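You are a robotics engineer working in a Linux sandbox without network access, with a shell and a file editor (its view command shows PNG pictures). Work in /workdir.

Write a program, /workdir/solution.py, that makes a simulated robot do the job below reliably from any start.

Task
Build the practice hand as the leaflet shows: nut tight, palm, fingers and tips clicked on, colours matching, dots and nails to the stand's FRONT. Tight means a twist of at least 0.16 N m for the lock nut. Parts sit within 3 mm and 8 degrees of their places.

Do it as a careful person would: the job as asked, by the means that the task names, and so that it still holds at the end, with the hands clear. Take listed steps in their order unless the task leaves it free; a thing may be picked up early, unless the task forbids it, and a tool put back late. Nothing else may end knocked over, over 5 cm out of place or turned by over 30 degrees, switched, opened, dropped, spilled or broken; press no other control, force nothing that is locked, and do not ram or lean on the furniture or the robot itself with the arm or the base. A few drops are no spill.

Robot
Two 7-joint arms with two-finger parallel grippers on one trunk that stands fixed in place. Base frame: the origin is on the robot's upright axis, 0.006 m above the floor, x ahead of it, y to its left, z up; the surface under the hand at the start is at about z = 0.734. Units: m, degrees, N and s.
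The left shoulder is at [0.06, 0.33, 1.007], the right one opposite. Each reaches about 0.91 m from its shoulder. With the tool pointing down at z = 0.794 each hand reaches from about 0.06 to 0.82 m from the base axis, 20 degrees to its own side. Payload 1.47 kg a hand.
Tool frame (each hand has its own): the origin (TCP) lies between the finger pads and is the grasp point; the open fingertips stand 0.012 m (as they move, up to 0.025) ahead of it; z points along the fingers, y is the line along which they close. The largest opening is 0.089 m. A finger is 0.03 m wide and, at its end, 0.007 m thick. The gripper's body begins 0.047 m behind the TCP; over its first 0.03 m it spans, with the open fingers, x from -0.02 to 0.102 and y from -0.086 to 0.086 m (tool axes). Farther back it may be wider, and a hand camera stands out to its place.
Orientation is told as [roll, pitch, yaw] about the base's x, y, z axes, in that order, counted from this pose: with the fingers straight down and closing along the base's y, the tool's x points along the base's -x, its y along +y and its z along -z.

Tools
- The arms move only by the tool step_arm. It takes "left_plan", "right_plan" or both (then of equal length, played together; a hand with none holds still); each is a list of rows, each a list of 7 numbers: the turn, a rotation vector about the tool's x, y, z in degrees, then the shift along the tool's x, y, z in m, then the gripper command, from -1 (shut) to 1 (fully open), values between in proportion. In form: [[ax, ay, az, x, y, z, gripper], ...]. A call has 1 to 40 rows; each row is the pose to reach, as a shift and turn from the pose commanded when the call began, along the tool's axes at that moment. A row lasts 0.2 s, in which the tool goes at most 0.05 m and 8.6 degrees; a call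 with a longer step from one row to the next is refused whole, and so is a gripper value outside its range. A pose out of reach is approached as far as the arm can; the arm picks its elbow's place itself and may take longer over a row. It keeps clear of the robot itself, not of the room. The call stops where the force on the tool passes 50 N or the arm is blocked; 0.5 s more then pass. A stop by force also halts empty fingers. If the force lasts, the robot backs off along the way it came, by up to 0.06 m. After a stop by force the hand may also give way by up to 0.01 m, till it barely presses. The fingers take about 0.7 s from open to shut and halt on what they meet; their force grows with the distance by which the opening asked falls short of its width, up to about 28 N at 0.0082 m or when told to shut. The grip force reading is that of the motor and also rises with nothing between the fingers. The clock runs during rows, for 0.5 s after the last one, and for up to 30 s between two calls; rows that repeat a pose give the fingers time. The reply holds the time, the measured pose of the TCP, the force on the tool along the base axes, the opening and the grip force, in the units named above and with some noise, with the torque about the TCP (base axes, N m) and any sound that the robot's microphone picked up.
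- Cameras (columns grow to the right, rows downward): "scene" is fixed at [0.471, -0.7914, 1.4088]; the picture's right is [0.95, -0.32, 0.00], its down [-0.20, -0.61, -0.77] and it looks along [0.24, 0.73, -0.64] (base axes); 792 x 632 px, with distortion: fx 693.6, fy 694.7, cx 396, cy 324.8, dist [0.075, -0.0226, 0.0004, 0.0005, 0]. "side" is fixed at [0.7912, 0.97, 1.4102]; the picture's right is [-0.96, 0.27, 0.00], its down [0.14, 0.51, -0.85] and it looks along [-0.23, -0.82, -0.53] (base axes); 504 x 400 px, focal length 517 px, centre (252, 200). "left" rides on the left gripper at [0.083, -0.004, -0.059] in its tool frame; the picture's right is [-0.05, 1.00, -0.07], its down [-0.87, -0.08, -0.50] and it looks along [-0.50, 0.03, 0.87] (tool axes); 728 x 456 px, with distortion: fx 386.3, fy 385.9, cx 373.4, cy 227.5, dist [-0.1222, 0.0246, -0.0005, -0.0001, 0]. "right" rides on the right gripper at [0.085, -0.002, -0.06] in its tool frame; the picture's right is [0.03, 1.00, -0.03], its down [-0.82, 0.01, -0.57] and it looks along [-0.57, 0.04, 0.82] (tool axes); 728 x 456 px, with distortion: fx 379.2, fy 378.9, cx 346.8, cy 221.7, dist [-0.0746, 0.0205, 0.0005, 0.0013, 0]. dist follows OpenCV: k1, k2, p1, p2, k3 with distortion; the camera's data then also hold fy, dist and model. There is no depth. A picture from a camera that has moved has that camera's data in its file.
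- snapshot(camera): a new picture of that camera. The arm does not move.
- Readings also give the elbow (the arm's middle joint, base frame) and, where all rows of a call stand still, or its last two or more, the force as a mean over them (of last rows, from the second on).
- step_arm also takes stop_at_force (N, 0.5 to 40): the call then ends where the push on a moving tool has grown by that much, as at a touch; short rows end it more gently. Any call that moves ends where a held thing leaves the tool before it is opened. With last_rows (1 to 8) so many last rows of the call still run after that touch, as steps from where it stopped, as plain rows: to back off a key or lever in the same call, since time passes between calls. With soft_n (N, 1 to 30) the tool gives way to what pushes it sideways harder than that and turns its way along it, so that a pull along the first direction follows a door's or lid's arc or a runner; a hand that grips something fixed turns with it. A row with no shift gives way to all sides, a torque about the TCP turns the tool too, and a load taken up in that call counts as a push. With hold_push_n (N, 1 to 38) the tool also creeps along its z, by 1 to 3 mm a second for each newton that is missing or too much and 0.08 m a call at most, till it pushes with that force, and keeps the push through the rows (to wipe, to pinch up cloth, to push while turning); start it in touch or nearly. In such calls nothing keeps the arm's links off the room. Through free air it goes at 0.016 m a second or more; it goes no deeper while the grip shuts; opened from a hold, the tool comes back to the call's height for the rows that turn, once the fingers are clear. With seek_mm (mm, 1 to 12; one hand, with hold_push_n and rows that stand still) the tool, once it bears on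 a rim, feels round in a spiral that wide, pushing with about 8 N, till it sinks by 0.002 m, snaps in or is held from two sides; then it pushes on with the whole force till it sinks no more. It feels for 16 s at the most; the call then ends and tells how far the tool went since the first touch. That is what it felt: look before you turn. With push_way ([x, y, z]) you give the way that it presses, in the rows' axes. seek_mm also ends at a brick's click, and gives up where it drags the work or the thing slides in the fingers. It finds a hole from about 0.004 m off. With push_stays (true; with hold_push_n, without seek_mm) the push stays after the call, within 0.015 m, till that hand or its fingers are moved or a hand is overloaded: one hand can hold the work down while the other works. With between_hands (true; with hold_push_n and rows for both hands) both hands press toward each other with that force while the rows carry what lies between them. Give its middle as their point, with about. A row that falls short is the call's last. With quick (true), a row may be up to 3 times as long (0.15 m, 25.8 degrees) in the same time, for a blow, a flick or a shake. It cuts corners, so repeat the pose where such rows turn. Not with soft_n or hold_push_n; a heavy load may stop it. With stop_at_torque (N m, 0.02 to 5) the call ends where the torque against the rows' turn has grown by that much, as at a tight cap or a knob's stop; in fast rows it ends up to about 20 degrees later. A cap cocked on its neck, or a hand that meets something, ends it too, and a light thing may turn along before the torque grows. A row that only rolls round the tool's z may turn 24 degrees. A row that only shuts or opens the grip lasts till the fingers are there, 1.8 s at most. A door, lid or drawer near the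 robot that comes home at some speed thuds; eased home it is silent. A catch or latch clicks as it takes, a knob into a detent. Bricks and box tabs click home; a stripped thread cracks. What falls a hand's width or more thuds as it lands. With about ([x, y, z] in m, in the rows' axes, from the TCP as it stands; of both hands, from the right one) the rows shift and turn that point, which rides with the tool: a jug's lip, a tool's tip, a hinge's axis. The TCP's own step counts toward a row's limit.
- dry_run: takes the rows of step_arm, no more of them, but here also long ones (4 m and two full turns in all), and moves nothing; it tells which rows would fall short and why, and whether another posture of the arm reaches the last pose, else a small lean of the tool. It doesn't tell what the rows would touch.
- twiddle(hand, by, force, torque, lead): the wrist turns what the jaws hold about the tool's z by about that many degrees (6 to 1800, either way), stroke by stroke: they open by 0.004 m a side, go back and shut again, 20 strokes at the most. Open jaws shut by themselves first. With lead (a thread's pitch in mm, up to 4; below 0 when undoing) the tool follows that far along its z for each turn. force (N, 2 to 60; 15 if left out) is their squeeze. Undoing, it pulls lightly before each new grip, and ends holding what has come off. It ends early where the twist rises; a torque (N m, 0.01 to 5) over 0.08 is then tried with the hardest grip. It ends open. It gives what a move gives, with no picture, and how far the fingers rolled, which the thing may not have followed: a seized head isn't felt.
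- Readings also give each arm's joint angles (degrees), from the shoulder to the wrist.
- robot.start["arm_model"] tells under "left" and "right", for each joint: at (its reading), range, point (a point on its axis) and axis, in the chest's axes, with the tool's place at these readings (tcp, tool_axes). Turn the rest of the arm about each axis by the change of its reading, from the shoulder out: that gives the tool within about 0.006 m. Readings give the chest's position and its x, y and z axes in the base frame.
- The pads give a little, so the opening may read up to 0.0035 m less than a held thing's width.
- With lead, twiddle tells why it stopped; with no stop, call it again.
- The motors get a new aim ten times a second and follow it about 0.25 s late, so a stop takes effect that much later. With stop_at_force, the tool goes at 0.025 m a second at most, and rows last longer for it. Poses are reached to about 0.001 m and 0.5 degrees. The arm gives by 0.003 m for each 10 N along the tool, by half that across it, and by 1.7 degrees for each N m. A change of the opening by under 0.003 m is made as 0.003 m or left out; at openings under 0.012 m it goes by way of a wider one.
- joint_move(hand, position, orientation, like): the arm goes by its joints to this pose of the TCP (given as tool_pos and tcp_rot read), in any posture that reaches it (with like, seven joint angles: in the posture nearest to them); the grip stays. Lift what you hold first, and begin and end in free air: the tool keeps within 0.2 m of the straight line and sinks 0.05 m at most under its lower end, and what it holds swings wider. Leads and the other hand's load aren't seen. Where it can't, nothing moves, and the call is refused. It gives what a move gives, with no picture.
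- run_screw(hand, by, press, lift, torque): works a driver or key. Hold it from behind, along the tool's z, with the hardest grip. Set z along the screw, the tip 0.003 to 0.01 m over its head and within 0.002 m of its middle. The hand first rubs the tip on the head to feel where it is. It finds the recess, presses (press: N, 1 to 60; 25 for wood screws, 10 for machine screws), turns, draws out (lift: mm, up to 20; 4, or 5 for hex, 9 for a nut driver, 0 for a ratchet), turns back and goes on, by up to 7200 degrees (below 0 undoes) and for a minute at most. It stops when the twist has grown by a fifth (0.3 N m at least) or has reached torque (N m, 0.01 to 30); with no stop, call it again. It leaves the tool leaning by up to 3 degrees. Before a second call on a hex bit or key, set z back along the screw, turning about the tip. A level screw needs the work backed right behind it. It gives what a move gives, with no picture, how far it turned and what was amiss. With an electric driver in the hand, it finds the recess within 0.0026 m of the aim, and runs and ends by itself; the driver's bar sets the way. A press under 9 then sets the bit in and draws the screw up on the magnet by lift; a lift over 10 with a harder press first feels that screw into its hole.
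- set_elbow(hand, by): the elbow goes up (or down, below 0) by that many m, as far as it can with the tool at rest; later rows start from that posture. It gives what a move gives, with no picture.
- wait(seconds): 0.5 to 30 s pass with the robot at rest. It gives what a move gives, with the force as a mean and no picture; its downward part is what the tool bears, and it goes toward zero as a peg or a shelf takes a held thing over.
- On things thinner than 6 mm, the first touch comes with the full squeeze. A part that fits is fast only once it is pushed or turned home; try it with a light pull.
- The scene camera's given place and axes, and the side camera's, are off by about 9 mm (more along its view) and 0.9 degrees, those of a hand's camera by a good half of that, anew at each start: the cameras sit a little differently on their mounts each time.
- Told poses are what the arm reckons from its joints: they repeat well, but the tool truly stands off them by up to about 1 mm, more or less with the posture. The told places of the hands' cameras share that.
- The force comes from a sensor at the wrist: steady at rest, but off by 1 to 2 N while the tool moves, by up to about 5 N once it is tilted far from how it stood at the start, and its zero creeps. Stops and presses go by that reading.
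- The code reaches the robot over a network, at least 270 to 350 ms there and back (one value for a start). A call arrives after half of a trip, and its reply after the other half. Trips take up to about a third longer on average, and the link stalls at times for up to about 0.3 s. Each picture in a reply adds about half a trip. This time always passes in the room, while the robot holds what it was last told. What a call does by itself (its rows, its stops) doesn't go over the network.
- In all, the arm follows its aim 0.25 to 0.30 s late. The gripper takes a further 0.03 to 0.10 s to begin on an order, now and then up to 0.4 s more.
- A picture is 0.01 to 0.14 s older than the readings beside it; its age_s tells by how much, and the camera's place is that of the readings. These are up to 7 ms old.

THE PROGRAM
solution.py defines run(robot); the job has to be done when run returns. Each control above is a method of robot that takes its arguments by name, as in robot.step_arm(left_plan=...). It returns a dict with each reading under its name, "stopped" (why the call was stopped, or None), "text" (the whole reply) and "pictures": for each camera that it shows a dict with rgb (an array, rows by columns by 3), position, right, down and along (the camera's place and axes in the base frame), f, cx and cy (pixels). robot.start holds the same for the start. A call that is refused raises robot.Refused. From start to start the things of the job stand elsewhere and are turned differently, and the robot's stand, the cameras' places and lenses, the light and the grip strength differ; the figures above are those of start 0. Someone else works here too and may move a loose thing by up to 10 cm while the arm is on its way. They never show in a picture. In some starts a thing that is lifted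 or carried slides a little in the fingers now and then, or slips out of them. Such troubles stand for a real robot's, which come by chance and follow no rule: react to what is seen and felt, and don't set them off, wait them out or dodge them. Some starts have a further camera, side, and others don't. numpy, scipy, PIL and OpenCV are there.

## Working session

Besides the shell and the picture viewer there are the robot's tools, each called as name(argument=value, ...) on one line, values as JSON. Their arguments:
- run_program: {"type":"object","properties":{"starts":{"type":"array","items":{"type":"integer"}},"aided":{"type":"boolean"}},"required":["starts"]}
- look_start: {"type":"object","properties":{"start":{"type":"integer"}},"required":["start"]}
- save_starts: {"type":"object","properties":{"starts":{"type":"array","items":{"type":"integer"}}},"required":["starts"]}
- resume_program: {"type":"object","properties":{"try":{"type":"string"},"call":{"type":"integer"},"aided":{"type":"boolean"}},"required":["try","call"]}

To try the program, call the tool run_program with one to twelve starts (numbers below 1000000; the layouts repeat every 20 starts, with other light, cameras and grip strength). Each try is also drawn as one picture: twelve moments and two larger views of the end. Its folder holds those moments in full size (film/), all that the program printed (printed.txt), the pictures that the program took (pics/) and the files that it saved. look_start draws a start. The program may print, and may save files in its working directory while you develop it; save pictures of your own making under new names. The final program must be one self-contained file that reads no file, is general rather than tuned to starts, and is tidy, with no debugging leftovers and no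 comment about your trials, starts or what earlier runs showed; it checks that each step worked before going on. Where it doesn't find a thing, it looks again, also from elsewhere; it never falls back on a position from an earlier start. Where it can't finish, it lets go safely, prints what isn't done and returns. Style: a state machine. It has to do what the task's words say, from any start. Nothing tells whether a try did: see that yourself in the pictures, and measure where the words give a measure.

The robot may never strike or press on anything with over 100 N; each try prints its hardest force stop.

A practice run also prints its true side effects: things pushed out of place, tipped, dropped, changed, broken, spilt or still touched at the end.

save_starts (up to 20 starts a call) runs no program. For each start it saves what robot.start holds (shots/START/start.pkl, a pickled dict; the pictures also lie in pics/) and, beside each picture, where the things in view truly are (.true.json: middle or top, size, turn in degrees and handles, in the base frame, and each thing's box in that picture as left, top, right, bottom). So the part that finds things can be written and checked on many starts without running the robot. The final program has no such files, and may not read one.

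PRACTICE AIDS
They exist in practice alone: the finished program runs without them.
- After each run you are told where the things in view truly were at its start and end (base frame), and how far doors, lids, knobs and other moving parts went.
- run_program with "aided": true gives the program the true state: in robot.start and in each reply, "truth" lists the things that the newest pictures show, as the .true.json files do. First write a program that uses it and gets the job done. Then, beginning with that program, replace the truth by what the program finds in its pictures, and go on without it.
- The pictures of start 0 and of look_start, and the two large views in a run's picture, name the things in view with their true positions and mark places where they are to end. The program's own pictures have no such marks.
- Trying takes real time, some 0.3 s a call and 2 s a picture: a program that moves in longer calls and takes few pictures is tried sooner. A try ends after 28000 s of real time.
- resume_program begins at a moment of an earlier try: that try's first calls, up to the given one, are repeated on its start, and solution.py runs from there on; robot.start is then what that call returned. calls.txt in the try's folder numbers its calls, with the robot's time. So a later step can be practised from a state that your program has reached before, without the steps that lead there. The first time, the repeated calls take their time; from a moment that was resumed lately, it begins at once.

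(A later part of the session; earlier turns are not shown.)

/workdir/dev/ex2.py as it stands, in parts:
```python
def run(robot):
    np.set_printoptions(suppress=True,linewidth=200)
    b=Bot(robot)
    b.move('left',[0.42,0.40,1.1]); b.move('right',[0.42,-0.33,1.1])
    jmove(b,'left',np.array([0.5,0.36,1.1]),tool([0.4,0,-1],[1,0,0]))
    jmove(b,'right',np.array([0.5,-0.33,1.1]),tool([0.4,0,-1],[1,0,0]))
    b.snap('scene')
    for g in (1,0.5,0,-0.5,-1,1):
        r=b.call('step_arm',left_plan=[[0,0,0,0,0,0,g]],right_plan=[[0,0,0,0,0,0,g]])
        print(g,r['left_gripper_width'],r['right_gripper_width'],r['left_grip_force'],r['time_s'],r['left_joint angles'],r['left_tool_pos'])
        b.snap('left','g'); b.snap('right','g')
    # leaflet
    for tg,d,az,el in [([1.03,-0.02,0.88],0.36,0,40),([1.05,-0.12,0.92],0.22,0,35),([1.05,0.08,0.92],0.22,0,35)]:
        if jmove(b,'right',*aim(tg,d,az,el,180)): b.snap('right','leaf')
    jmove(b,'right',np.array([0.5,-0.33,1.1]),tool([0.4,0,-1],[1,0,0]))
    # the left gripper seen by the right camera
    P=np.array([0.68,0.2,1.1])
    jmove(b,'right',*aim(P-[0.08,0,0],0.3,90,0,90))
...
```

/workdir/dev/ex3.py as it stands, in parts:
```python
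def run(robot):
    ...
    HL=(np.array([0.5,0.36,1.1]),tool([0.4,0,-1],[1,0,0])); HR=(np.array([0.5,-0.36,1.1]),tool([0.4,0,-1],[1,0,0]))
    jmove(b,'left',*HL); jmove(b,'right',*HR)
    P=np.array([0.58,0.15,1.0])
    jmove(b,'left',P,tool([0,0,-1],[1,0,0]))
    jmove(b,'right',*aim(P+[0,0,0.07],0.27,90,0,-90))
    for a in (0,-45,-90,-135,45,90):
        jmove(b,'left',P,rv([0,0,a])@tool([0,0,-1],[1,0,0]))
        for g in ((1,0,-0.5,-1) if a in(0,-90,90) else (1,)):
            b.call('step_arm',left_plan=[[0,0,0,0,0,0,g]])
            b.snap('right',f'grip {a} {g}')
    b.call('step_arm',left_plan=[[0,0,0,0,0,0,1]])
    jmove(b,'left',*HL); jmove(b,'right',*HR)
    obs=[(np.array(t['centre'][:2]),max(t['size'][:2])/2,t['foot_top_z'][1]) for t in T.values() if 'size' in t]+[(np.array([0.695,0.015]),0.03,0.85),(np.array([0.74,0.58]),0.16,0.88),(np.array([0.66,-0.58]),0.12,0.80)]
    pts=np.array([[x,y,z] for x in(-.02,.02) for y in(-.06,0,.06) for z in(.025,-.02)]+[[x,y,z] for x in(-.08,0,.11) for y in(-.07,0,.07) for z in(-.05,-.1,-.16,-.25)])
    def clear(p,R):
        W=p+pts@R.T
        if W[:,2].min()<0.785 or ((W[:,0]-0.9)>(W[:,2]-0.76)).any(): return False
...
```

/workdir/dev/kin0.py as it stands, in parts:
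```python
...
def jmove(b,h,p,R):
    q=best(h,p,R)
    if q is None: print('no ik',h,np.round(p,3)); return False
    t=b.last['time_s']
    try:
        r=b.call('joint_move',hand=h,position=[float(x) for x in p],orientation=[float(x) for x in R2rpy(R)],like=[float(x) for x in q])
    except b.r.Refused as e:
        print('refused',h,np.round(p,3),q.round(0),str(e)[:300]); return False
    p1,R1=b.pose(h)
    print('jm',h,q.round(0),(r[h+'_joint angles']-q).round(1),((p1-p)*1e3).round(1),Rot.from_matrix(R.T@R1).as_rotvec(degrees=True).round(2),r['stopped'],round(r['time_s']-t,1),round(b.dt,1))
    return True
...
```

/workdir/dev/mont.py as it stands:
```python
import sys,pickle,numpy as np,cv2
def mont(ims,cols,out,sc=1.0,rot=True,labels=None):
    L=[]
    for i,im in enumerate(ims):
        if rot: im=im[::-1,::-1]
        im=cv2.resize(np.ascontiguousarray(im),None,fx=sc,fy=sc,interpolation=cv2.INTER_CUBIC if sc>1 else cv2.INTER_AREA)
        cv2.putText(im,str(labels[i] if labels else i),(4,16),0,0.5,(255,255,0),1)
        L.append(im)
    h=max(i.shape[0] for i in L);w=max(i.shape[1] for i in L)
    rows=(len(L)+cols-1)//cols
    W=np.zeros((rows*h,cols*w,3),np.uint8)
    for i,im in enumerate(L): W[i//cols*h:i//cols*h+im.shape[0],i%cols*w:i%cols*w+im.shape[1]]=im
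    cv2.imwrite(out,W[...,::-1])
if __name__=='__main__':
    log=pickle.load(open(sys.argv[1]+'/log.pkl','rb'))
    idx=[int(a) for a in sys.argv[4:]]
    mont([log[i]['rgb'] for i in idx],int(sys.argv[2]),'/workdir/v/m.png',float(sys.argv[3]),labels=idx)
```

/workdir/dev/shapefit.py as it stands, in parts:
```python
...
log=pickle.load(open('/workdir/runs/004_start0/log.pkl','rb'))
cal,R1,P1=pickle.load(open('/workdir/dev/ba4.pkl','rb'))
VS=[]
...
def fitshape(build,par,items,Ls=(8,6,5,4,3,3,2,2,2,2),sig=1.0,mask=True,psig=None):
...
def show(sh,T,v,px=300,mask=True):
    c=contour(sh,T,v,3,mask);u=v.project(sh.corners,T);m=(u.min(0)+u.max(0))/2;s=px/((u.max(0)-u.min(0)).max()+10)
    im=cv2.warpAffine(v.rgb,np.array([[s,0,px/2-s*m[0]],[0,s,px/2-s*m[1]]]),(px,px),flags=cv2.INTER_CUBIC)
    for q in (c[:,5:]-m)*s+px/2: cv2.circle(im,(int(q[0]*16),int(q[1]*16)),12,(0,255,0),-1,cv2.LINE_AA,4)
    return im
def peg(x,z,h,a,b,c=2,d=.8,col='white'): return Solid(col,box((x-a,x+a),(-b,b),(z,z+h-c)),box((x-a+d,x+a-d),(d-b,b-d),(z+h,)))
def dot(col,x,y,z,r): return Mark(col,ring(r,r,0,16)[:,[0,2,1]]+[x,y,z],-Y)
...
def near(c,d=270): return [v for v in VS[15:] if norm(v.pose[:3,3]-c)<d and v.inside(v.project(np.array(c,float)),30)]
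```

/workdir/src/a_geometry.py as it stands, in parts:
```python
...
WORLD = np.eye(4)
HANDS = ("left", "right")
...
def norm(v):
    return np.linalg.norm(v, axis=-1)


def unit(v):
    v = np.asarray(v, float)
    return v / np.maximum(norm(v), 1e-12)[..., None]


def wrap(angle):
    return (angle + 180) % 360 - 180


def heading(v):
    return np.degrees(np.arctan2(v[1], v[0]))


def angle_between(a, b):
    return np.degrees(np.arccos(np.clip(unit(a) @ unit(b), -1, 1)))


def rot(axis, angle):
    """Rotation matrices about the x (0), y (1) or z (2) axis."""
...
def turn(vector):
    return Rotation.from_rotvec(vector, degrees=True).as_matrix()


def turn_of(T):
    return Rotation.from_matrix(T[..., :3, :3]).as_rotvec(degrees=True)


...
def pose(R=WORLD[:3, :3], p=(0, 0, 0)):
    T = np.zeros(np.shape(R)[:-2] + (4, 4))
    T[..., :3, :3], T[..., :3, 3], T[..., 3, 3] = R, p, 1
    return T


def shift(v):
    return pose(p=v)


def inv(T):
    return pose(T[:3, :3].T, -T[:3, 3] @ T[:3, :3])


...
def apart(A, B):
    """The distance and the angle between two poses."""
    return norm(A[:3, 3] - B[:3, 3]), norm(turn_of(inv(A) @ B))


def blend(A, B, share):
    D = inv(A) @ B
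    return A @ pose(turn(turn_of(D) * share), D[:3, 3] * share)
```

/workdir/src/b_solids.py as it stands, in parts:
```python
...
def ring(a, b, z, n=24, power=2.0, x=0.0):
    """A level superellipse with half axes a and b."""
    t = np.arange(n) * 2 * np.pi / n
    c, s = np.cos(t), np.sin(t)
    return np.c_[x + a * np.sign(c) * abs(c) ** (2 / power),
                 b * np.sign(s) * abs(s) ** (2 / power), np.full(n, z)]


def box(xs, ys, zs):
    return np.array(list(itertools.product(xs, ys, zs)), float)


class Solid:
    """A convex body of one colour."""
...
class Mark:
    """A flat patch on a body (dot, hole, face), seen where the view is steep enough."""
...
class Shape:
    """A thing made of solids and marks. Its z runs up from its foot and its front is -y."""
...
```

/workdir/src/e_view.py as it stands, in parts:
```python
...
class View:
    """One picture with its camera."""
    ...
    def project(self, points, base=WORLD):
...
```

View /workdir/v/m.png

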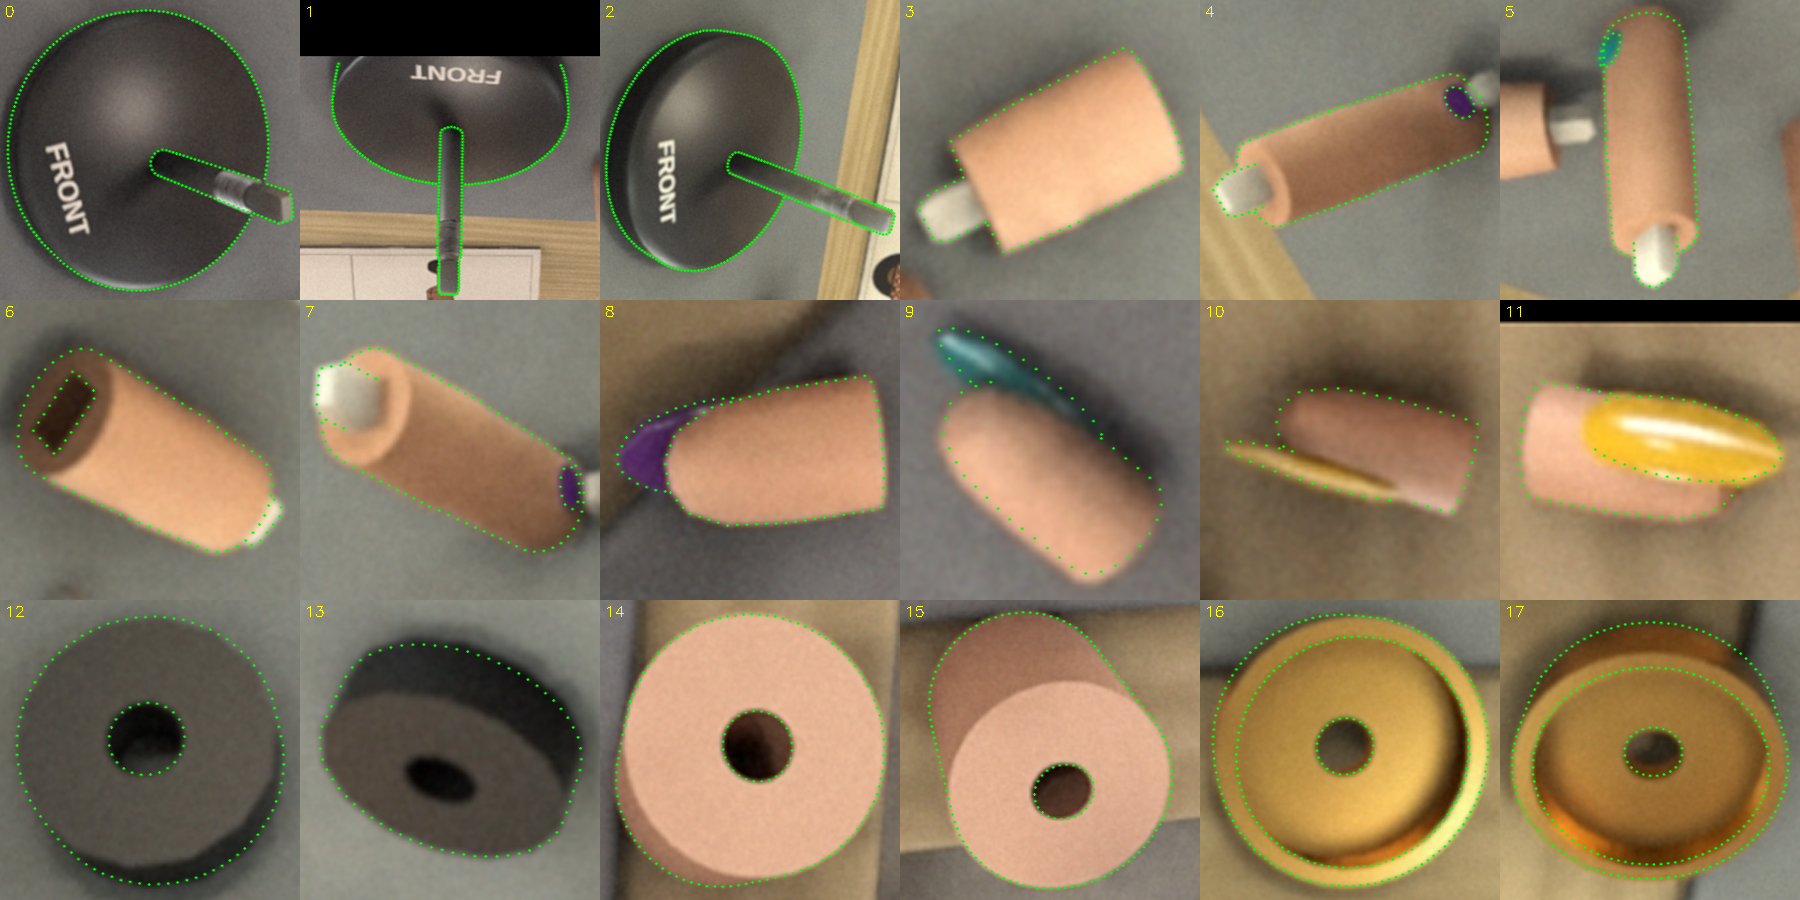

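```bash
cd /workdir/dev && cat > sf2.py <<'E'
exec(open('shapefit.py').read())
ims=[];zb=741.9
def stand(p,k):
    return Shape([Solid('black',ring(p['r'],p['r'],0,48),ring(p['r1'],p['r1'],p['h1'],48),ring(p['r2'],p['r2'],p['h2'],48)),Solid('steel',ring(p['rr'],p['rr'],18,16),ring(p['rr'],p['rr'],p['ht'],16)),peg(0,88,p['th'],p['ta'],p['tb'],col='steel')])
it=[[pose(rot(2,-94),[695,15,zb]),near([695,15,760],330),ROUND,0]]
p=fitshape(stand,dict(r=62,r1=62,h1=14,r2=58,h2=18,rr=5.5,ht=88,th=20,ta=4.7,tb=2.7),it,sig=2)
def palm(p,k):
    xs=[p['x0']+i*p['dx'] for i in range(4)]
    R=lambda i,z:ring(p[f'a{i}'],p[f'b{i}'],z,28,p['pw'],p.get(f'c{i}',0))
    Lb=lambda i,z:ring(p[f'la{i}'],p[f'lb{i}'],z,20,p['lpw'],p[f'lc{i}'])
    return Shape([Solid('skin',R(0,0),R(1,p['z1'])),Solid('skin',R(1,p['z1']),R(2,p['z2']),R(3,p['z3']),R(4,p['z4'])),Solid('skin',Lb(0,p['lz0']),Lb(1,p['lz1']),Lb(2,p['lz2']))]+[peg(x,p['z4'],p['ph'],p['pa'],p['pb']) for x in xs]+[peg(p['xt'],p['lz2'],p['ph'],p['pa'],p['pb'])],
      [dot('c',x,p['dy'],p['dz'],p['dr']) for x in xs]+[dot('c',p['txd'],p['ty'],p['tz'],p['dr'])])
par=dict(x0=-33,dx=22,xt=62,ph=12,pa=4,pb=2.5,pw=2.6,lpw=2.2,a0=24,b0=18,a1=25,b1=17,z1=12,a2=38,b2=15,z2=45,a3=44,b3=13,z3=78,a4=44,b4=10,z4=90,lc0=22,la0=6,lb0=8,lz0=14,lc1=52,la1=23,lb1=13,lz1=40,lc2=57,la2=19,lb2=11,lz2=46,dy=-13,dz=79,dr=4.5,txd=60,ty=-13,tz=34)
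it=[[pose(rot(2,-94),[743,-163,zb])@shift([-16,0,0]),VS[15:26]+[VS[i] for i in (26,27,30,31,35,36)],UP,0]]
for _ in range(2): par=fitshape(palm,par,it,Ls=(9,8,7,6,5,4,3,3,2,2),sig=2,psig=dict(pw=.3,lpw=.3))
ims+=[show(palm(par,0),it[0][0],VS[i],450) for i in(15,21,22,24)]
def reach(w): return np.sqrt(55**2-(w/2-9)**2)
def pads(p,w):
    e=reach(w)+p['e'];S=[];a,r=p['a'],p['r']
    out=np.array([[s*(a-r+r*np.cos(t)),e-r+r*np.sin(t)] for s in(1,-1) for t in np.radians([0,30,60,90])]+[[a,e-36],[-a,e-36]])
    for s in(1,-1):
        S+=[Solid('black',*[np.c_[out[:,0]*(1-d/16),np.full(10,s*(w/2+y)),out[:,1]-d] for y,d in((p['y0'],p['d0']),(p['ym'],0),(p['y1'],0))]),Solid('black',box((-p['ba'],p['ba']),(s*(w/2+6),s*(w/2+p['y2'])),(e-41,e-p['be']))),Solid(None,box((-18,18),(s*(w/2-1),s*(w/2+25)),(e-70,e-33)))]
    return Shape(S)
l3=pickle.load(open('/workdir/runs/003_start0/log.pkl','rb'))
it=[]
for c,h in enumerate(HANDS):
    M=[inv(pose(Rotation.from_euler('xyz',p['read'][h+'_tcp_rot'],degrees=True).as_matrix()@np.diag([-1,1,-1]),np.array(p['read'][h+'_tool_pos'])*1e3))@v.told for p,v in zip(log,VS) if p['cam']==h]
    M=pose(Rotation.from_matrix([m[:3,:3] for m in M]).mean().as_matrix(),np.mean(M,0)[:3,3])@pose(turn(cal[c,:3]),cal[c,3:6]);print(h,M[:3,3])
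    for p in l3[1:11]:
        if p['cam']==h:
            v=View(p);v.pose=M;it.append([WORLD.copy(),[v],[1e-3]*3+[.1]*3,p['read'][h+'_gripper_width']*1e3])
p=fitshape(pads,dict(e=-30.8,a=16,r=4,y0=0,y1=6.5,ym=1.5,d0=.5,ba=9,y2=12,be=10),it,mask=False,psig=dict(e=.01,a=.01))
ims+=[show(pads(p,it[i][3]),it[i][0],it[i][1][0],450,False) for i in(2,3,7,9)]
mont(ims,4,'../v/m.png',rot=False)
E
time python3 sf2.py | cut -c1-900 | sed 's/ mid.*yaw 0.0.*//;s/ mid.*yaw -0.0.*//'
```

```text
{'r': 60.67, 'r1': 61.66, 'h1': 15.4, 'r2': 58.1, 'h2': 18.76, 'rr': 5.9, 'ht': 88.99, 'th': 20.14, 'ta': 4.78, 'tb': 2.66} med 0.27 7869
   0 [695.73  14.93 741.9 ] mid [695.73  14.93 795.97] yaw -94.0 up in part [  0.     0.01 100.  ]
{'x0': -34.58, 'dx': 23.0, 'xt': 61.03, 'ph': 12.23, 'pa': 4.09, 'pb': 2.56, 'pw': 3.02, 'lpw': 1.96, 'a0': 23.9, 'b0': 17.83, 'a1': 27.07, 'b1': 17.53, 'z1': 15.97, 'a2': 41.03, 'b2': 16.57, 'z2': 45.18, 'a3': 46.8, 'b3': 13.76, 'z3': 77.23, 'a4': 45.8, 'b4': 10.91, 'z4': 89.91, 'lc0': 25.59, 'la0': 6.6, 'lb0': 14.99, 'lz0': 12.53, 'lc1': 49.97, 'la1': 21.62, 'lb1': 13.44, 'lz1': 35.43, 'lc2': 52.04, 'la2': 22.07, 'lb2': 12.16, 'lz2': 44.26, 'dy': -14.3, 'dz': 82.05, 'dr': 4.33, 'txd': 56.98, 'ty': -14.22, 'tz': 36.14} med 0.26 4591
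   0 [ 744.4  -148.84  741.9 ] mid [ 743.45 -162.47  792.97] yaw -94.0 up in part [ -0.   0. 100.]
{'x0': -34.59, 'dx': 23.0, 'xt': 61.01, 'ph': 12.25, 'pa': 4.09, 'pb': 2.56, 'pw': 3.03, 'lpw': 2.01, 'a0': 23.89, 'b0': 17.83, 'a1': 28.43, 'b1': 17.46, 'z1': 19.01, 'a2': 41.03, 'b2': 16.56, 'z2': 45.06, 'a3': 46.78, 'b3': 13.77, 'z3': 77.1, 'a4': 45.81, 'b4': 10.92, 'z4': 89.89, 'lc0': 33.26, 'la0': 11.89, 'lb0': 14.6, 'lz0': 18.11, 'lc1': 49.71, 'la1': 21.75, 'lb1': 13.35, 'lz1': 35.37, 'lc2': 50.93, 'la2': 23.18, 'lb2': 12.19, 'lz2': 44.2, 'dy': -14.31, 'dz': 82.06, 'dr': 4.33, 'txd': 56.96, 'ty': -14.26, 'tz': 36.17} med 0.25 4592
   0 [ 744.4  -148.86  741.9 ] mid [ 743.46 -162.49  792.97] yaw -94.0 up in part [ -0.   0. 100.]
left [ 87.51  -6.3  -63.45]
right [ 91.46   3.37 -71.64]
{'e': -30.8, 'a': 16.0, 'r': 4.13, 'y0': -0.06, 'y1': 6.57, 'ym': 2.22, 'd0': 1.13, 'ba': 8.01, 'y2': 13.44, 'be': 11.6} med 0.11 1903
   88.8 [ 0.58 -0.02  0.31]
   66.8 [ 0.76 -0.04  0.1 ]
   44.0 [ 0.9  -0.03 -0.04]
   22.0 [ 1.33 -0.1  -0.5 ]
   0.0 [0.37 0.55 0.37]
   88.8 [ 0.35 -0.04  0.54]
   66.8 [ 0.54 -0.03  0.2 ]
   44.0 [ 0.66 -0.02  0.08]
   22.0 [ 1.09  0.03 -0.44]
   0.0 [ 0.25 -0.55  0.41]
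real	0m6.645s
user	0m9.318s
sys	0m0.362s
```

View /workdir/v/m.png

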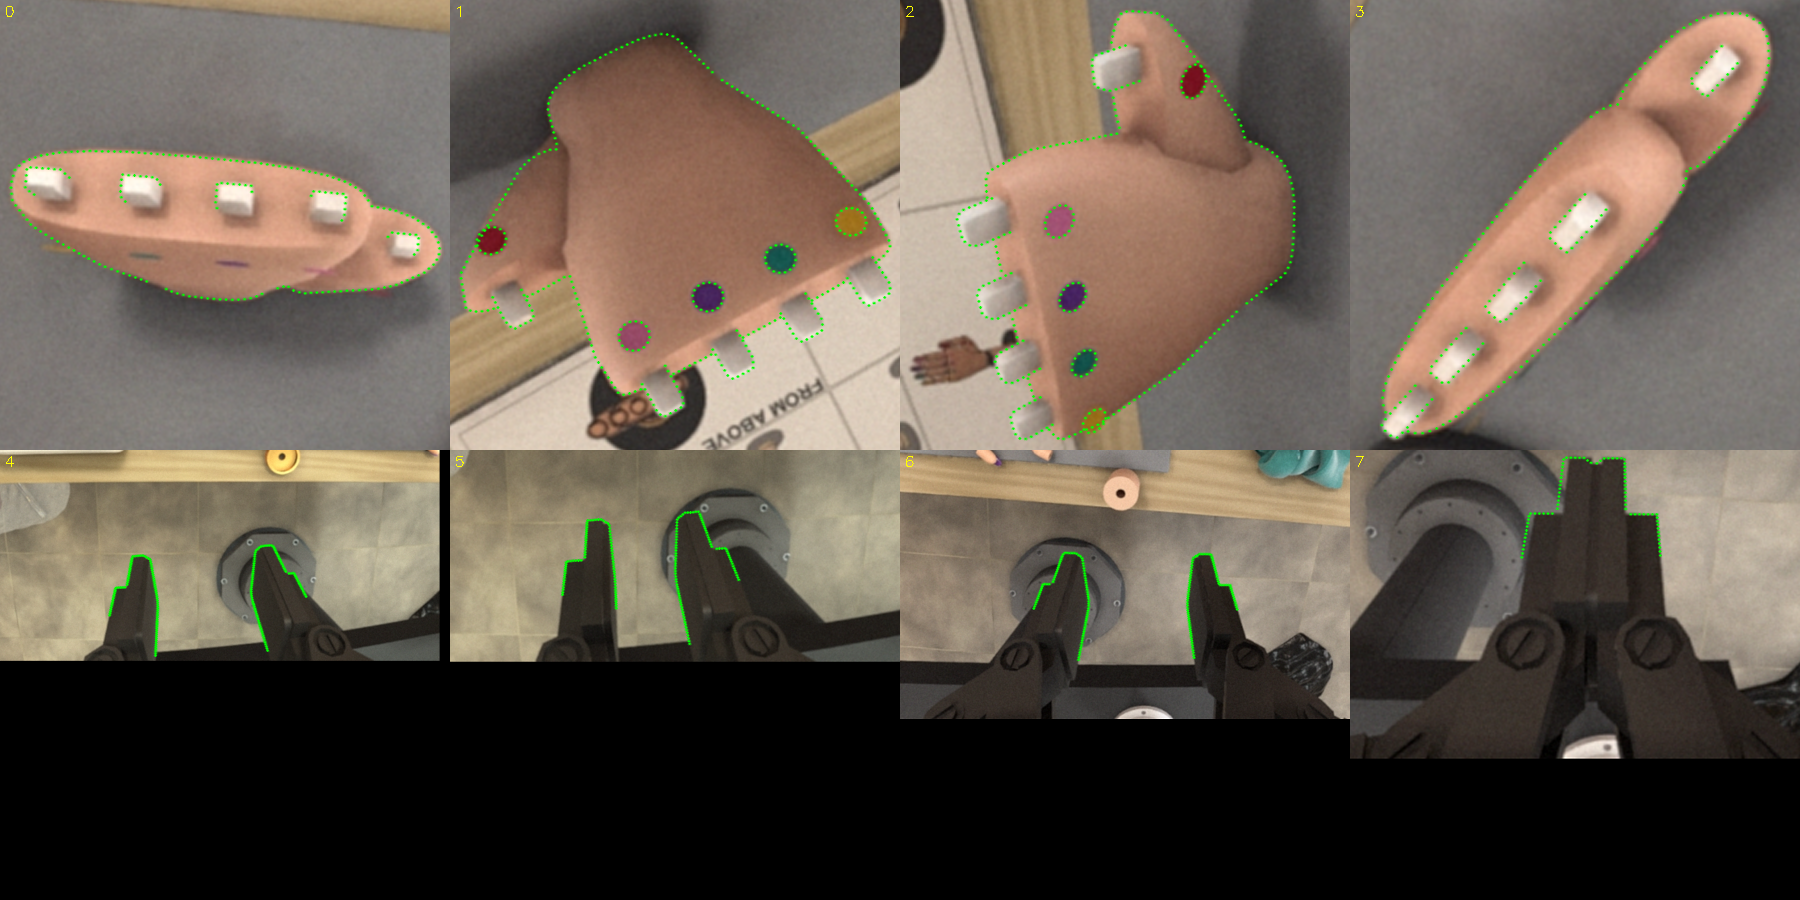

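```bash
cd /workdir/dev && sed -i 's/dict(e=-30.8,a=16/dict(e=-30.0,a=16/; s/for p in l3\[1:11\]/for p in l3[1:3]+l3[11:13]/; s/\[1e-3\]\*3+\[.1\]\*3/[1e-3]*6/; s/for i in(2,3,7,9)/for i in(0,2)/' sf2.py && python3 sf2.py | tail -5 | cut -c1-200 | head -1
cat > sf3.py <<'E'
exec(open('shapefit.py').read())
zb=741.9
def board(p,k):
    return Shape([Solid('grey',box((-p['L'],p['R']),(p['y0'],p['y1']),(-8,0))),Solid(None,ring(66,66,0),ring(66,66,22))])
it=[[pose(rot(2,-94),[695.7,14.9,zb]),VS[15:],[1e-3,1e-3,3,1e-3,1e-3,1e-3],0]]
p=fitshape(board,dict(L=390,R=390,y0=-130,y1=150),it,sig=2);B=it[0][0]
def pins(p,k):
    return Shape([Solid('white',ring(p['r'],p['r'],0,8)+[p[f'x{i}'],p['ya' if i<5 else 'yb'],0],ring(p['r'],p['r'],p['h'],8)+[p[f'x{i}'],p['ya' if i<5 else 'yb'],0]) for i in range(8)])
ims=[]
for i in (15,37,86,75):
    U,V=np.meshgrid(np.arange(-420,420,.5),np.arange(160,-140,-.5));im=cv2.remap(VS[i].rgb,VS[i].project(np.stack([U,V,U*0+4],-1),B).astype(np.float32),None,cv2.INTER_LINEAR);ims.append(im)
im=np.max(ims,0).astype(np.uint8)
for x in range(-400,420,50):
    for y in range(-100,160,50): cv2.circle(im,((x+420)*2,(160-y)*2),2,(0,255,0) if x and y else (255,0,0),-1)
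mont([im],1,'../v/m.png',rot=False)
E
python3 sf3.py
cd ../src && cat > c_parts.py <<'E'
# ---------------------------------------------------------------- the kit

BOARD_X, BOARD_Y, BOARD_THICK = (-390, 390), (-130, 150), 8
ROD_TOP, THREAD_TOP = 108, 88


def peg(x, z, height, a, b, colour="white"):
    return Solid(colour, box((x - a, x + a), (-b, b), (z, z + height - 2)),
                 box((x - a + 0.8, x + a - 0.8), (0.8 - b, b - 0.8), (z + height,)))


def dot(colour, x, y, z, radius):
    return Mark(colour, ring(radius, radius, 0, 12)[:, [0, 2, 1]] + [x, y, z], -Y, 0.3)


def socket(a, b):
    return Mark("hole", box((-a, a), (-b, b), (0,)), -Z, 0.45)


def drum(colour, radius, height):
    return Solid(colour, ring(radius, radius, 0, 32), ring(radius, radius, height, 32))


def bore(top):
    return [Mark("hole", ring(6.2, 6.2, top, 16), Z, 0.55), Mark("hole", ring(6.2, 6.2, 0, 16), -Z, 0.55)]


def finger_shape(colour, a, length):
    b = 0.93 * a
    body = Solid("skin", ring(a, b, 0), ring(a, b, 0.55 * length), ring(0.92 * a, 0.92 * b, length))
    return Shape([body, peg(0, length, 9, 3.5, 2.25)], [dot(colour, 0, -b - 0.4, 8.2, 3.7), socket(4.35, 2.9)])


def tip_shape(colour, a):
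    b = 0.92 * a
    body = [ring(s * a, s * b, z) for s, z in ((1, 0), (1, 12), (0.89, 20.2), (0.61, 25), (0.24, 26.9))]
    nail = [ring(0.75 * a * np.sin(t), 1.6 * np.sin(t), 13.5 * np.cos(t), 10) + [0, -0.92 * b, 20]
            for t in np.radians([8, 35, 62, 90, 118, 145, 172])]
    return Shape([Solid("skin", *body), Solid(colour, *nail)], [socket(3.85, 2.6)])


@dataclass(frozen=True)
class Digit:
    name: str
    colour: str
    x: float
    z: float
    half_width: float
    length: float


DIGITS = (Digit("thumb", "red", 61, 44, 10.5, 30), Digit("index", "pink", 34.5, 90, 9.0, 46),
          Digit("middle", "purple", 11.5, 90, 9.25, 55), Digit("ring", "teal", -11.5, 90, 8.85, 49),
          Digit("little", "yellow", -34.5, 90, 8.0, 34))


def palm_shape():
    wrist, *hand = [ring(a, b, z, 28, 3) for a, b, z in (
        (23.9, 17.8, 0), (28.4, 17.5, 19), (41, 16.6, 45), (46.8, 13.8, 77), (45.8, 10.9, 90))]
    ball = [ring(a, b, z, 20, 2, x) for a, b, z, x in (
        (11.9, 14.6, 18.1, 33.3), (21.8, 13.4, 35.4, 49.7), (23.2, 12.2, 44, 50.9))]
    return Shape([Solid("skin", *hand), Solid("skin", wrist, hand[0]), Solid("skin", *ball)]
                 + [peg(d.x, d.z, 12, 4.05, 2.55) for d in DIGITS],
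                 [dot(d.colour, min(d.x, 57), -14.3, d.z - 8, 4.3) for d in DIGITS] + [socket(5.3, 3.2)])


PALM = palm_shape()
COLLAR = Shape([drum("brass", 28.1, 14)], bore(6) + [Mark("brass", ring(24.2, 24.2, 14, 32), Z, 0.4)])
SLEEVE = Shape([drum("skin", 23.5, 52)], bore(52) + [Mark("skin", ring(23.5, 23.5, 52, 32), Z, 0.3)])
NUT = Shape([drum("black", 20.8, 12)], bore(12))
STAND = Shape([Solid("black", ring(61.3, 61.3, 0, 48), ring(61.7, 61.7, 15, 48), ring(58, 58, 18.5, 48)),
               Solid("steel", ring(5.8, 5.8, 18, 16), ring(5.8, 5.8, THREAD_TOP, 16)),
               peg(0, THREAD_TOP, ROD_TOP - THREAD_TOP, 4.75, 2.65, "steel")])
BOARD = Shape([Solid("grey", box(BOARD_X, BOARD_Y, (-BOARD_THICK, 0)))])


E
cat > d_arm.py <<'E'
# ---------------------------------------------------------------- the robot

FULL_OPEN = 88.8
TOOL_DOWN = np.diag([-1.0, 1.0, -1.0])


def fingertip(opening):
    """How far the fingertips stand ahead of the TCP; they swing on 55 mm links."""
    return np.sqrt(55 ** 2 - (opening / 2 - 9) ** 2) - 30


@lru_cache(maxsize=None)
def gripper_boxes(narrow, wide):
    """Boxes (low and high corner, tool axes) that hold the gripper between two openings; pads first."""
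    far, near, y0, y1 = fingertip(max(narrow, min(wide, 18))), fingertip(wide), narrow / 2, wide / 2
    jaw = [((-16, y0, near - 39), (16, y1 + 6.6, far)),
           ((-9, y0 + 6, near - 41), (9, y1 + 13, far - 10)),
           ((-16, y0 + 4, -47), (16, y1 + 18, far - 39)),
           ((-8, y0 + 4, near - 70), (8, y1 + 31, far - 47)),
           ((-8, 20, -85), (8, 51 + 0.78 * y1, far - 58 - 0.35 * y0))]
    mirrored = [((a[0], -b[1], a[2]), (b[0], -a[1], b[2])) for a, b in jaw]
    body = [((-24, -51, -82), (38, 51, -46)), ((-38, -53, -175), (38, 53, -82)),
            ((-55, -19, -120), (-30, 19, -80)), ((30, -7, -125), (66, 7, -93)),
            ((66, -20, -105), (112, 20, -54))]
    return np.array([b for pair in zip(jaw, mirrored) for b in pair] + body, float)


@lru_cache(maxsize=None)
def gripper_shape(opening):
    return Shape([Solid("black", box(*b.T)) for b in gripper_boxes(opening, opening)[:-2]])


def open_pads_shape():
    """The outline of the open jaws, exact enough to tell where a hand camera sits."""
    end, y, t = fingertip(FULL_OPEN), FULL_OPEN / 2, np.radians([0, 30, 60, 90])
    x, z = np.r_[11 + 5 * np.cos(t), 16], np.r_[end - 5 + 5 * np.sin(t), end - 36]
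    solids = []
    for side in (1, -1):
        layers = [np.c_[flip * x * (1 - bevel / 16), np.full(5, side * (y + depth)), z - bevel]
                  for depth, bevel in ((0, 1.1), (2.2, 0), (6.6, 0)) for flip in (1, -1)]
        solids += [Solid("black", *layers),
                   Solid("black", box((-8, 8), (side * (y + 6), side * (y + 13.4)), (end - 41, end - 11.6))),
                   Solid(None, box((-18, 18), (side * (y - 1), side * (y + 25)), (end - 70, end - 33)))]
    return Shape(solids)


class Trouble(Exception):
    """A step did not go as planned."""


class Kinematics:
    """Forward and inverse kinematics of one arm."""

    UPPER, FORE, HAND = np.array([[52.5, 0, 293], [-77.5, 0, 342.5], [-76, 0, 246.9]])
    FLANGE = np.diag([-1.0, -1.0, 1.0])
    STRETCH = 645.0

    def __init__(self, model, chest):
        self.shoulder = (np.array(chest) + model["point"][0]) * 1e3
        self.low, self.high = np.array(model["range"]).T
        self.sense = np.where(np.arange(7) % 2, 1, np.sign(model["axis"][0][2]))

    def forward(self, joints):
        """The tool's pose, and the places of the elbow, the forearm's bend, the wrist and the hand's back."""
        q = np.moveaxis(joints * self.sense, -1, 0)
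        upper = rot(2, q[0]) @ rot(1, q[1]) @ rot(2, q[2])
        fore = upper @ rot(1, q[3])
        hand = fore @ rot(2, q[4]) @ rot(1, q[5])
        elbow = self.shoulder + upper @ self.UPPER
        wrist = elbow + fore @ self.FORE
        links = [elbow, elbow + fore @ [-77.5, 0, 110], wrist, wrist + hand @ [-76, 0, 0], wrist + hand @ [-76, 0, 60]]
        return pose(hand @ rot(2, q[6]) @ self.FLANGE, wrist + hand @ self.HAND), np.stack(links, -2)

    def postures(self, T):
        """Joint angles that reach a pose, one set for each of many angles of the last joint."""
        q7 = np.repeat(np.arange(-171.0, 172, 2), 2)
        hand = T[:3, :3] @ self.FLANGE @ rot(2, -q7)
        wrist = T[:3, 3] - hand @ self.HAND - self.shoulder
        span, way = norm(wrist), unit(wrist)
        if span.min() > self.STRETCH:
            return np.zeros((0, 7))
        a, b = norm(self.UPPER), norm(self.FORE)
        with np.errstate(invalid="ignore"):
            q4 = np.degrees(np.arccos((span ** 2 - a * a - b * b) / (2 * a * b))) + angle_between(self.UPPER, self.FORE)
            local = self.UPPER + rot(1, q4) @ self.FORE
            lean = heading((local[:, 2], local[:, 0]))
            wx, wz = (way * hand[:, :, 0]).sum(1), (way * hand[:, :, 2]).sum(1)
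            swing = np.degrees(np.arccos(np.cos(np.radians(q4 - lean)) / np.hypot(wx, wz)))
            q6 = wrap(heading((wz, -wx)) + swing * np.resize([1, -1], len(q7)))
        good = np.isfinite(q6) & (span < self.STRETCH)
        q4, q6, q7, hand, way, lean = (v[good] for v in (q4, q6, q7, hand, way, lean))
        hinge = unit(np.cross(way, (hand @ rot(1, -q6))[:, :, 2]))
        upper = np.stack([np.cross(hinge, way), hinge, way], 2) @ rot(1, -lean)
        fore = upper @ rot(1, q4)
        q5 = heading(((hinge * hand[:, :, 1]).sum(1), -(fore[:, :, 0] * hand[:, :, 1]).sum(1)))
        q1, q3 = heading(upper[:, :2, 2].T), heading((-upper[:, 2, 0], upper[:, 2, 1]))
        q2 = np.degrees(np.arccos(np.clip(upper[:, 2, 2], -1, 1)))
        both = np.r_[np.c_[q1, q2, q3, q4, q5, q6, q7], np.c_[wrap(q1 + 180), -q2, wrap(q3 + 180), q4, q5, q6, q7]]
        both *= self.sense
        return both[self.allowed(both)]

    def allowed(self, joints):
        return ((joints > self.low + 8) & (joints < self.high - 8)).all(-1)

    def strain(self, joints):
        """How awkward postures are: near a joint's end, stretched, or with the elbow low."""
        used = (2 * joints - self.low - self.high) / (self.high - self.low)
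        elbow = self.forward(joints)[1][..., 0, 2] - self.shoulder[2]
        return (used ** 6).sum(-1) + (np.maximum(55 - joints[..., 3], 0) / 20) ** 2 + (300 - elbow) / 300

    def nudged(self, joints, offset):
        """The nearest posture that has the TCP shifted by offset, however the tool then points."""
        goal = self.forward(joints)[0][:3, 3] + offset
        for _ in range(6):
            here, *moved = self.forward(joints + np.r_[np.zeros((1, 7)), np.eye(7)])[0][:, :3, 3]
            slope = moved - here
            joints = joints + slope @ np.linalg.solve(slope.T @ slope + np.eye(3), goal - here)
        return np.clip(joints, self.low + 9, self.high - 9)


class Rig:
    """The robot's controls and its latest readings."""

    def __init__(self, robot):
        self.robot, self.reading = robot, robot.start
        self.arms = {h: Kinematics(robot.start["arm_model"][h], robot.start["chest position"]) for h in HANDS}
        self.asked = {h: self.opening(h) for h in HANDS}

    def call(self, control, **arguments):
        try:
            reply = getattr(self.robot, control)(**arguments)
        except self.robot.Refused as refusal:
            raise Trouble(f"{control} was refused: {refusal}") from None
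        if "left_tool_pos" in reply:
            self.reading = reply
        return reply

    def tool(self, hand):
        R = Rotation.from_euler("xyz", self.reading[f"{hand}_tcp_rot"], degrees=True).as_matrix()
        return pose(R @ TOOL_DOWN, np.array(self.reading[f"{hand}_tool_pos"]) * 1e3)

    def joints(self, hand):
        return np.array(self.reading[f"{hand}_joint angles"])

    def opening(self, hand):
        return self.reading[f"{hand}_gripper_width"] * 1e3

    def force(self, hand):
        return np.array(self.reading[f"{hand}_ft_force"])

    def torque(self, hand, point):
        """The torque on the tool about a point, in N m."""
        lever = (self.tool(hand)[:3, 3] - point) / 1e3
        return np.array(self.reading[f"{hand}_torque"]) + np.cross(lever, self.force(hand))

    def row(self, hand, step=WORLD):
        return [*turn_of(step).tolist(), *(step[:3, 3] / 1e3).tolist(),
                float(np.clip(2 * self.asked[hand] / FULL_OPEN - 1, -1, 1))]

    def play(self, hand, rows, **options):
        return self.call("step_arm", **{f"{hand}_plan": rows}, **options)

    def glide(self, hand, *goals, pace=20.0, rest=0, **options):
        """Moves the tool along straight lines through the goals, by pace mm a row."""
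        back = inv(self.tool(hand))
        steps, rows = [WORLD] + [back @ goal for goal in goals], []
        for A, B in itertools.pairwise(steps):
            distance, angle = apart(A, B)
            count = int(max(distance / pace, angle / 6)) + 1
            rows += [self.row(hand, blend(A, B, (i + 1) / count)) for i in range(count)]
        rows += rows[-1:] * rest
        if len(rows) > 40:
            rows = [rows[i] for i in np.linspace(0, len(rows) - 1, 40).round().astype(int)]
        return self.play(hand, rows, **options)

    def jaws(self, hand, opening):
        self.asked[hand] = opening
        return self.play(hand, [self.row(hand)])

    def swing(self, hand, joints):
        T = self.arms[hand].forward(joints)[0]
        angles = Rotation.from_matrix(T[:3, :3] @ TOOL_DOWN).as_euler("xyz", degrees=True)
        return self.call("joint_move", hand=hand, position=(T[:3, 3] / 1e3).tolist(),
                         orientation=angles.tolist(), like=joints.tolist())


E
cd ../dev; cat > /tmp/t.py <<'E'
for f in 'a_geometry b_solids c_parts d_arm'.split(): exec(open(f'/workdir/src/{f}.py').read())
import pickle
d=pickle.load(open('/workdir/shots/0/start.pkl','rb'))
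K={h:Kinematics(d['arm_model'][h],d['chest position']) for h in HANDS}
for h,a,b in [('right',[0,-24,0,126,0,56,0],[52,59,-24,81,58,-40,-21]),('right',[30.4,58,11.6,76,48.6,-54,-41],[40,97,-79,52,39,-16,48]),('left',[-5.8,-24,1,126,2.6,56.6,-6],[47,21,-29,128,23,-55,-3]),('left',[-5.8,-24,1,126,2.6,56.6,-6],[143.5,-56,-97,121,22,-77,-67])]:
    T,L=K[h].forward(np.linspace(a,b,21));P=T[:,:3,3];u=unit(P[-1]-P[0])
    print(h,'dev',norm(np.cross(P-P[0],u)).max(),'sink',min(P[0,2],P[-1,2])-P[:,2].min())
    Q=K[h].postures(T[-1]);print(len(Q),abs(K[h].forward(Q)[0]-T[-1]).max())
import re
last={}
o=[]
for l in open('/workdir/runs/004_start0/printed.txt'):
    if l.startswith('jm'):
        h=l.split()[1];q=np.array(re.findall(r'\[([^\]]*)\]',l)[0].split(),float)
        if h in last:
            P=K[h].forward(np.linspace(last[h],q,21))[0][:,:3,3];u=unit(P[-1]-P[0]);o.append((int(norm(np.cross(P-P[0],u)).max()),int(min(P[0,2],P[-1,2])-P[:,2].min()),int(abs(q-last[h]).max()),float(l.split()[-2])))
        last[h]=q
print(sorted(o)[-6:],sorted(o,key=lambda e:e[1])[-6:],sorted(o,key=lambda e:e[2])[::8])
E
python3 /tmp/t.py
```

```text
{'e': -30.0, 'a': 16.0, 'r': 3.85, 'y0': 0.08, 'y1': 6.86, 'ym': 2.4, 'd0': 1.17, 'ba': 9.28, 'y2': 12.86, 'be': 10.33} med 0.2 926
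{'L': 388.18, 'R': 389.55, 'y0': -129.09, 'y1': 148.53} med 0.51 5389
   0 [695.7   14.89 741.89] mid [705.35  13.54 748.89] yaw -93.9 up in part [  0.  -0. 100.]
right dev 96.93450470148875 sink 0.0
432 7.140954494389007e-13
right dev 62.528888239248055 sink 17.448113581120992
188 9.663381206337363e-13
left dev 57.63249817083317 sink 21.651252972341354
380 9.094947017729282e-13
left dev 276.28665280098824 sink 0.0
384 1.5916157281026244e-12
[(144, 0, 108, 3.2), (149, 0, 162, 4.2), (165, 0, 163, 4.1), (190, 0, 119, 3.5), (191, 0, 114, 3.4), (193, 0, 144, 3.8)] [(78, 72, 264, 6.1), (77, 75, 82, 2.7), (78, 77, 108, 3.9), (84, 78, 83, 3.8), (92, 87, 161, 4.5), (99, 95, 91, 2.9)] [(0, 0, 0, 1.8), (2, 0, 24, 1.5), (5, 0, 34, 1.6), (3, 2, 39, 2.2), (1, 0, 42, 2.3), (7, 0, 45, 1.9), (21, 1, 50, 2.0), (12, 0, 58, 2.2), (49, 42, 72, 2.6), (42, 3, 83, 2.6), (73, 52, 99, 2.9), (54, 52, 120, 3.3), (149, 0, 162, 4.2)]
```

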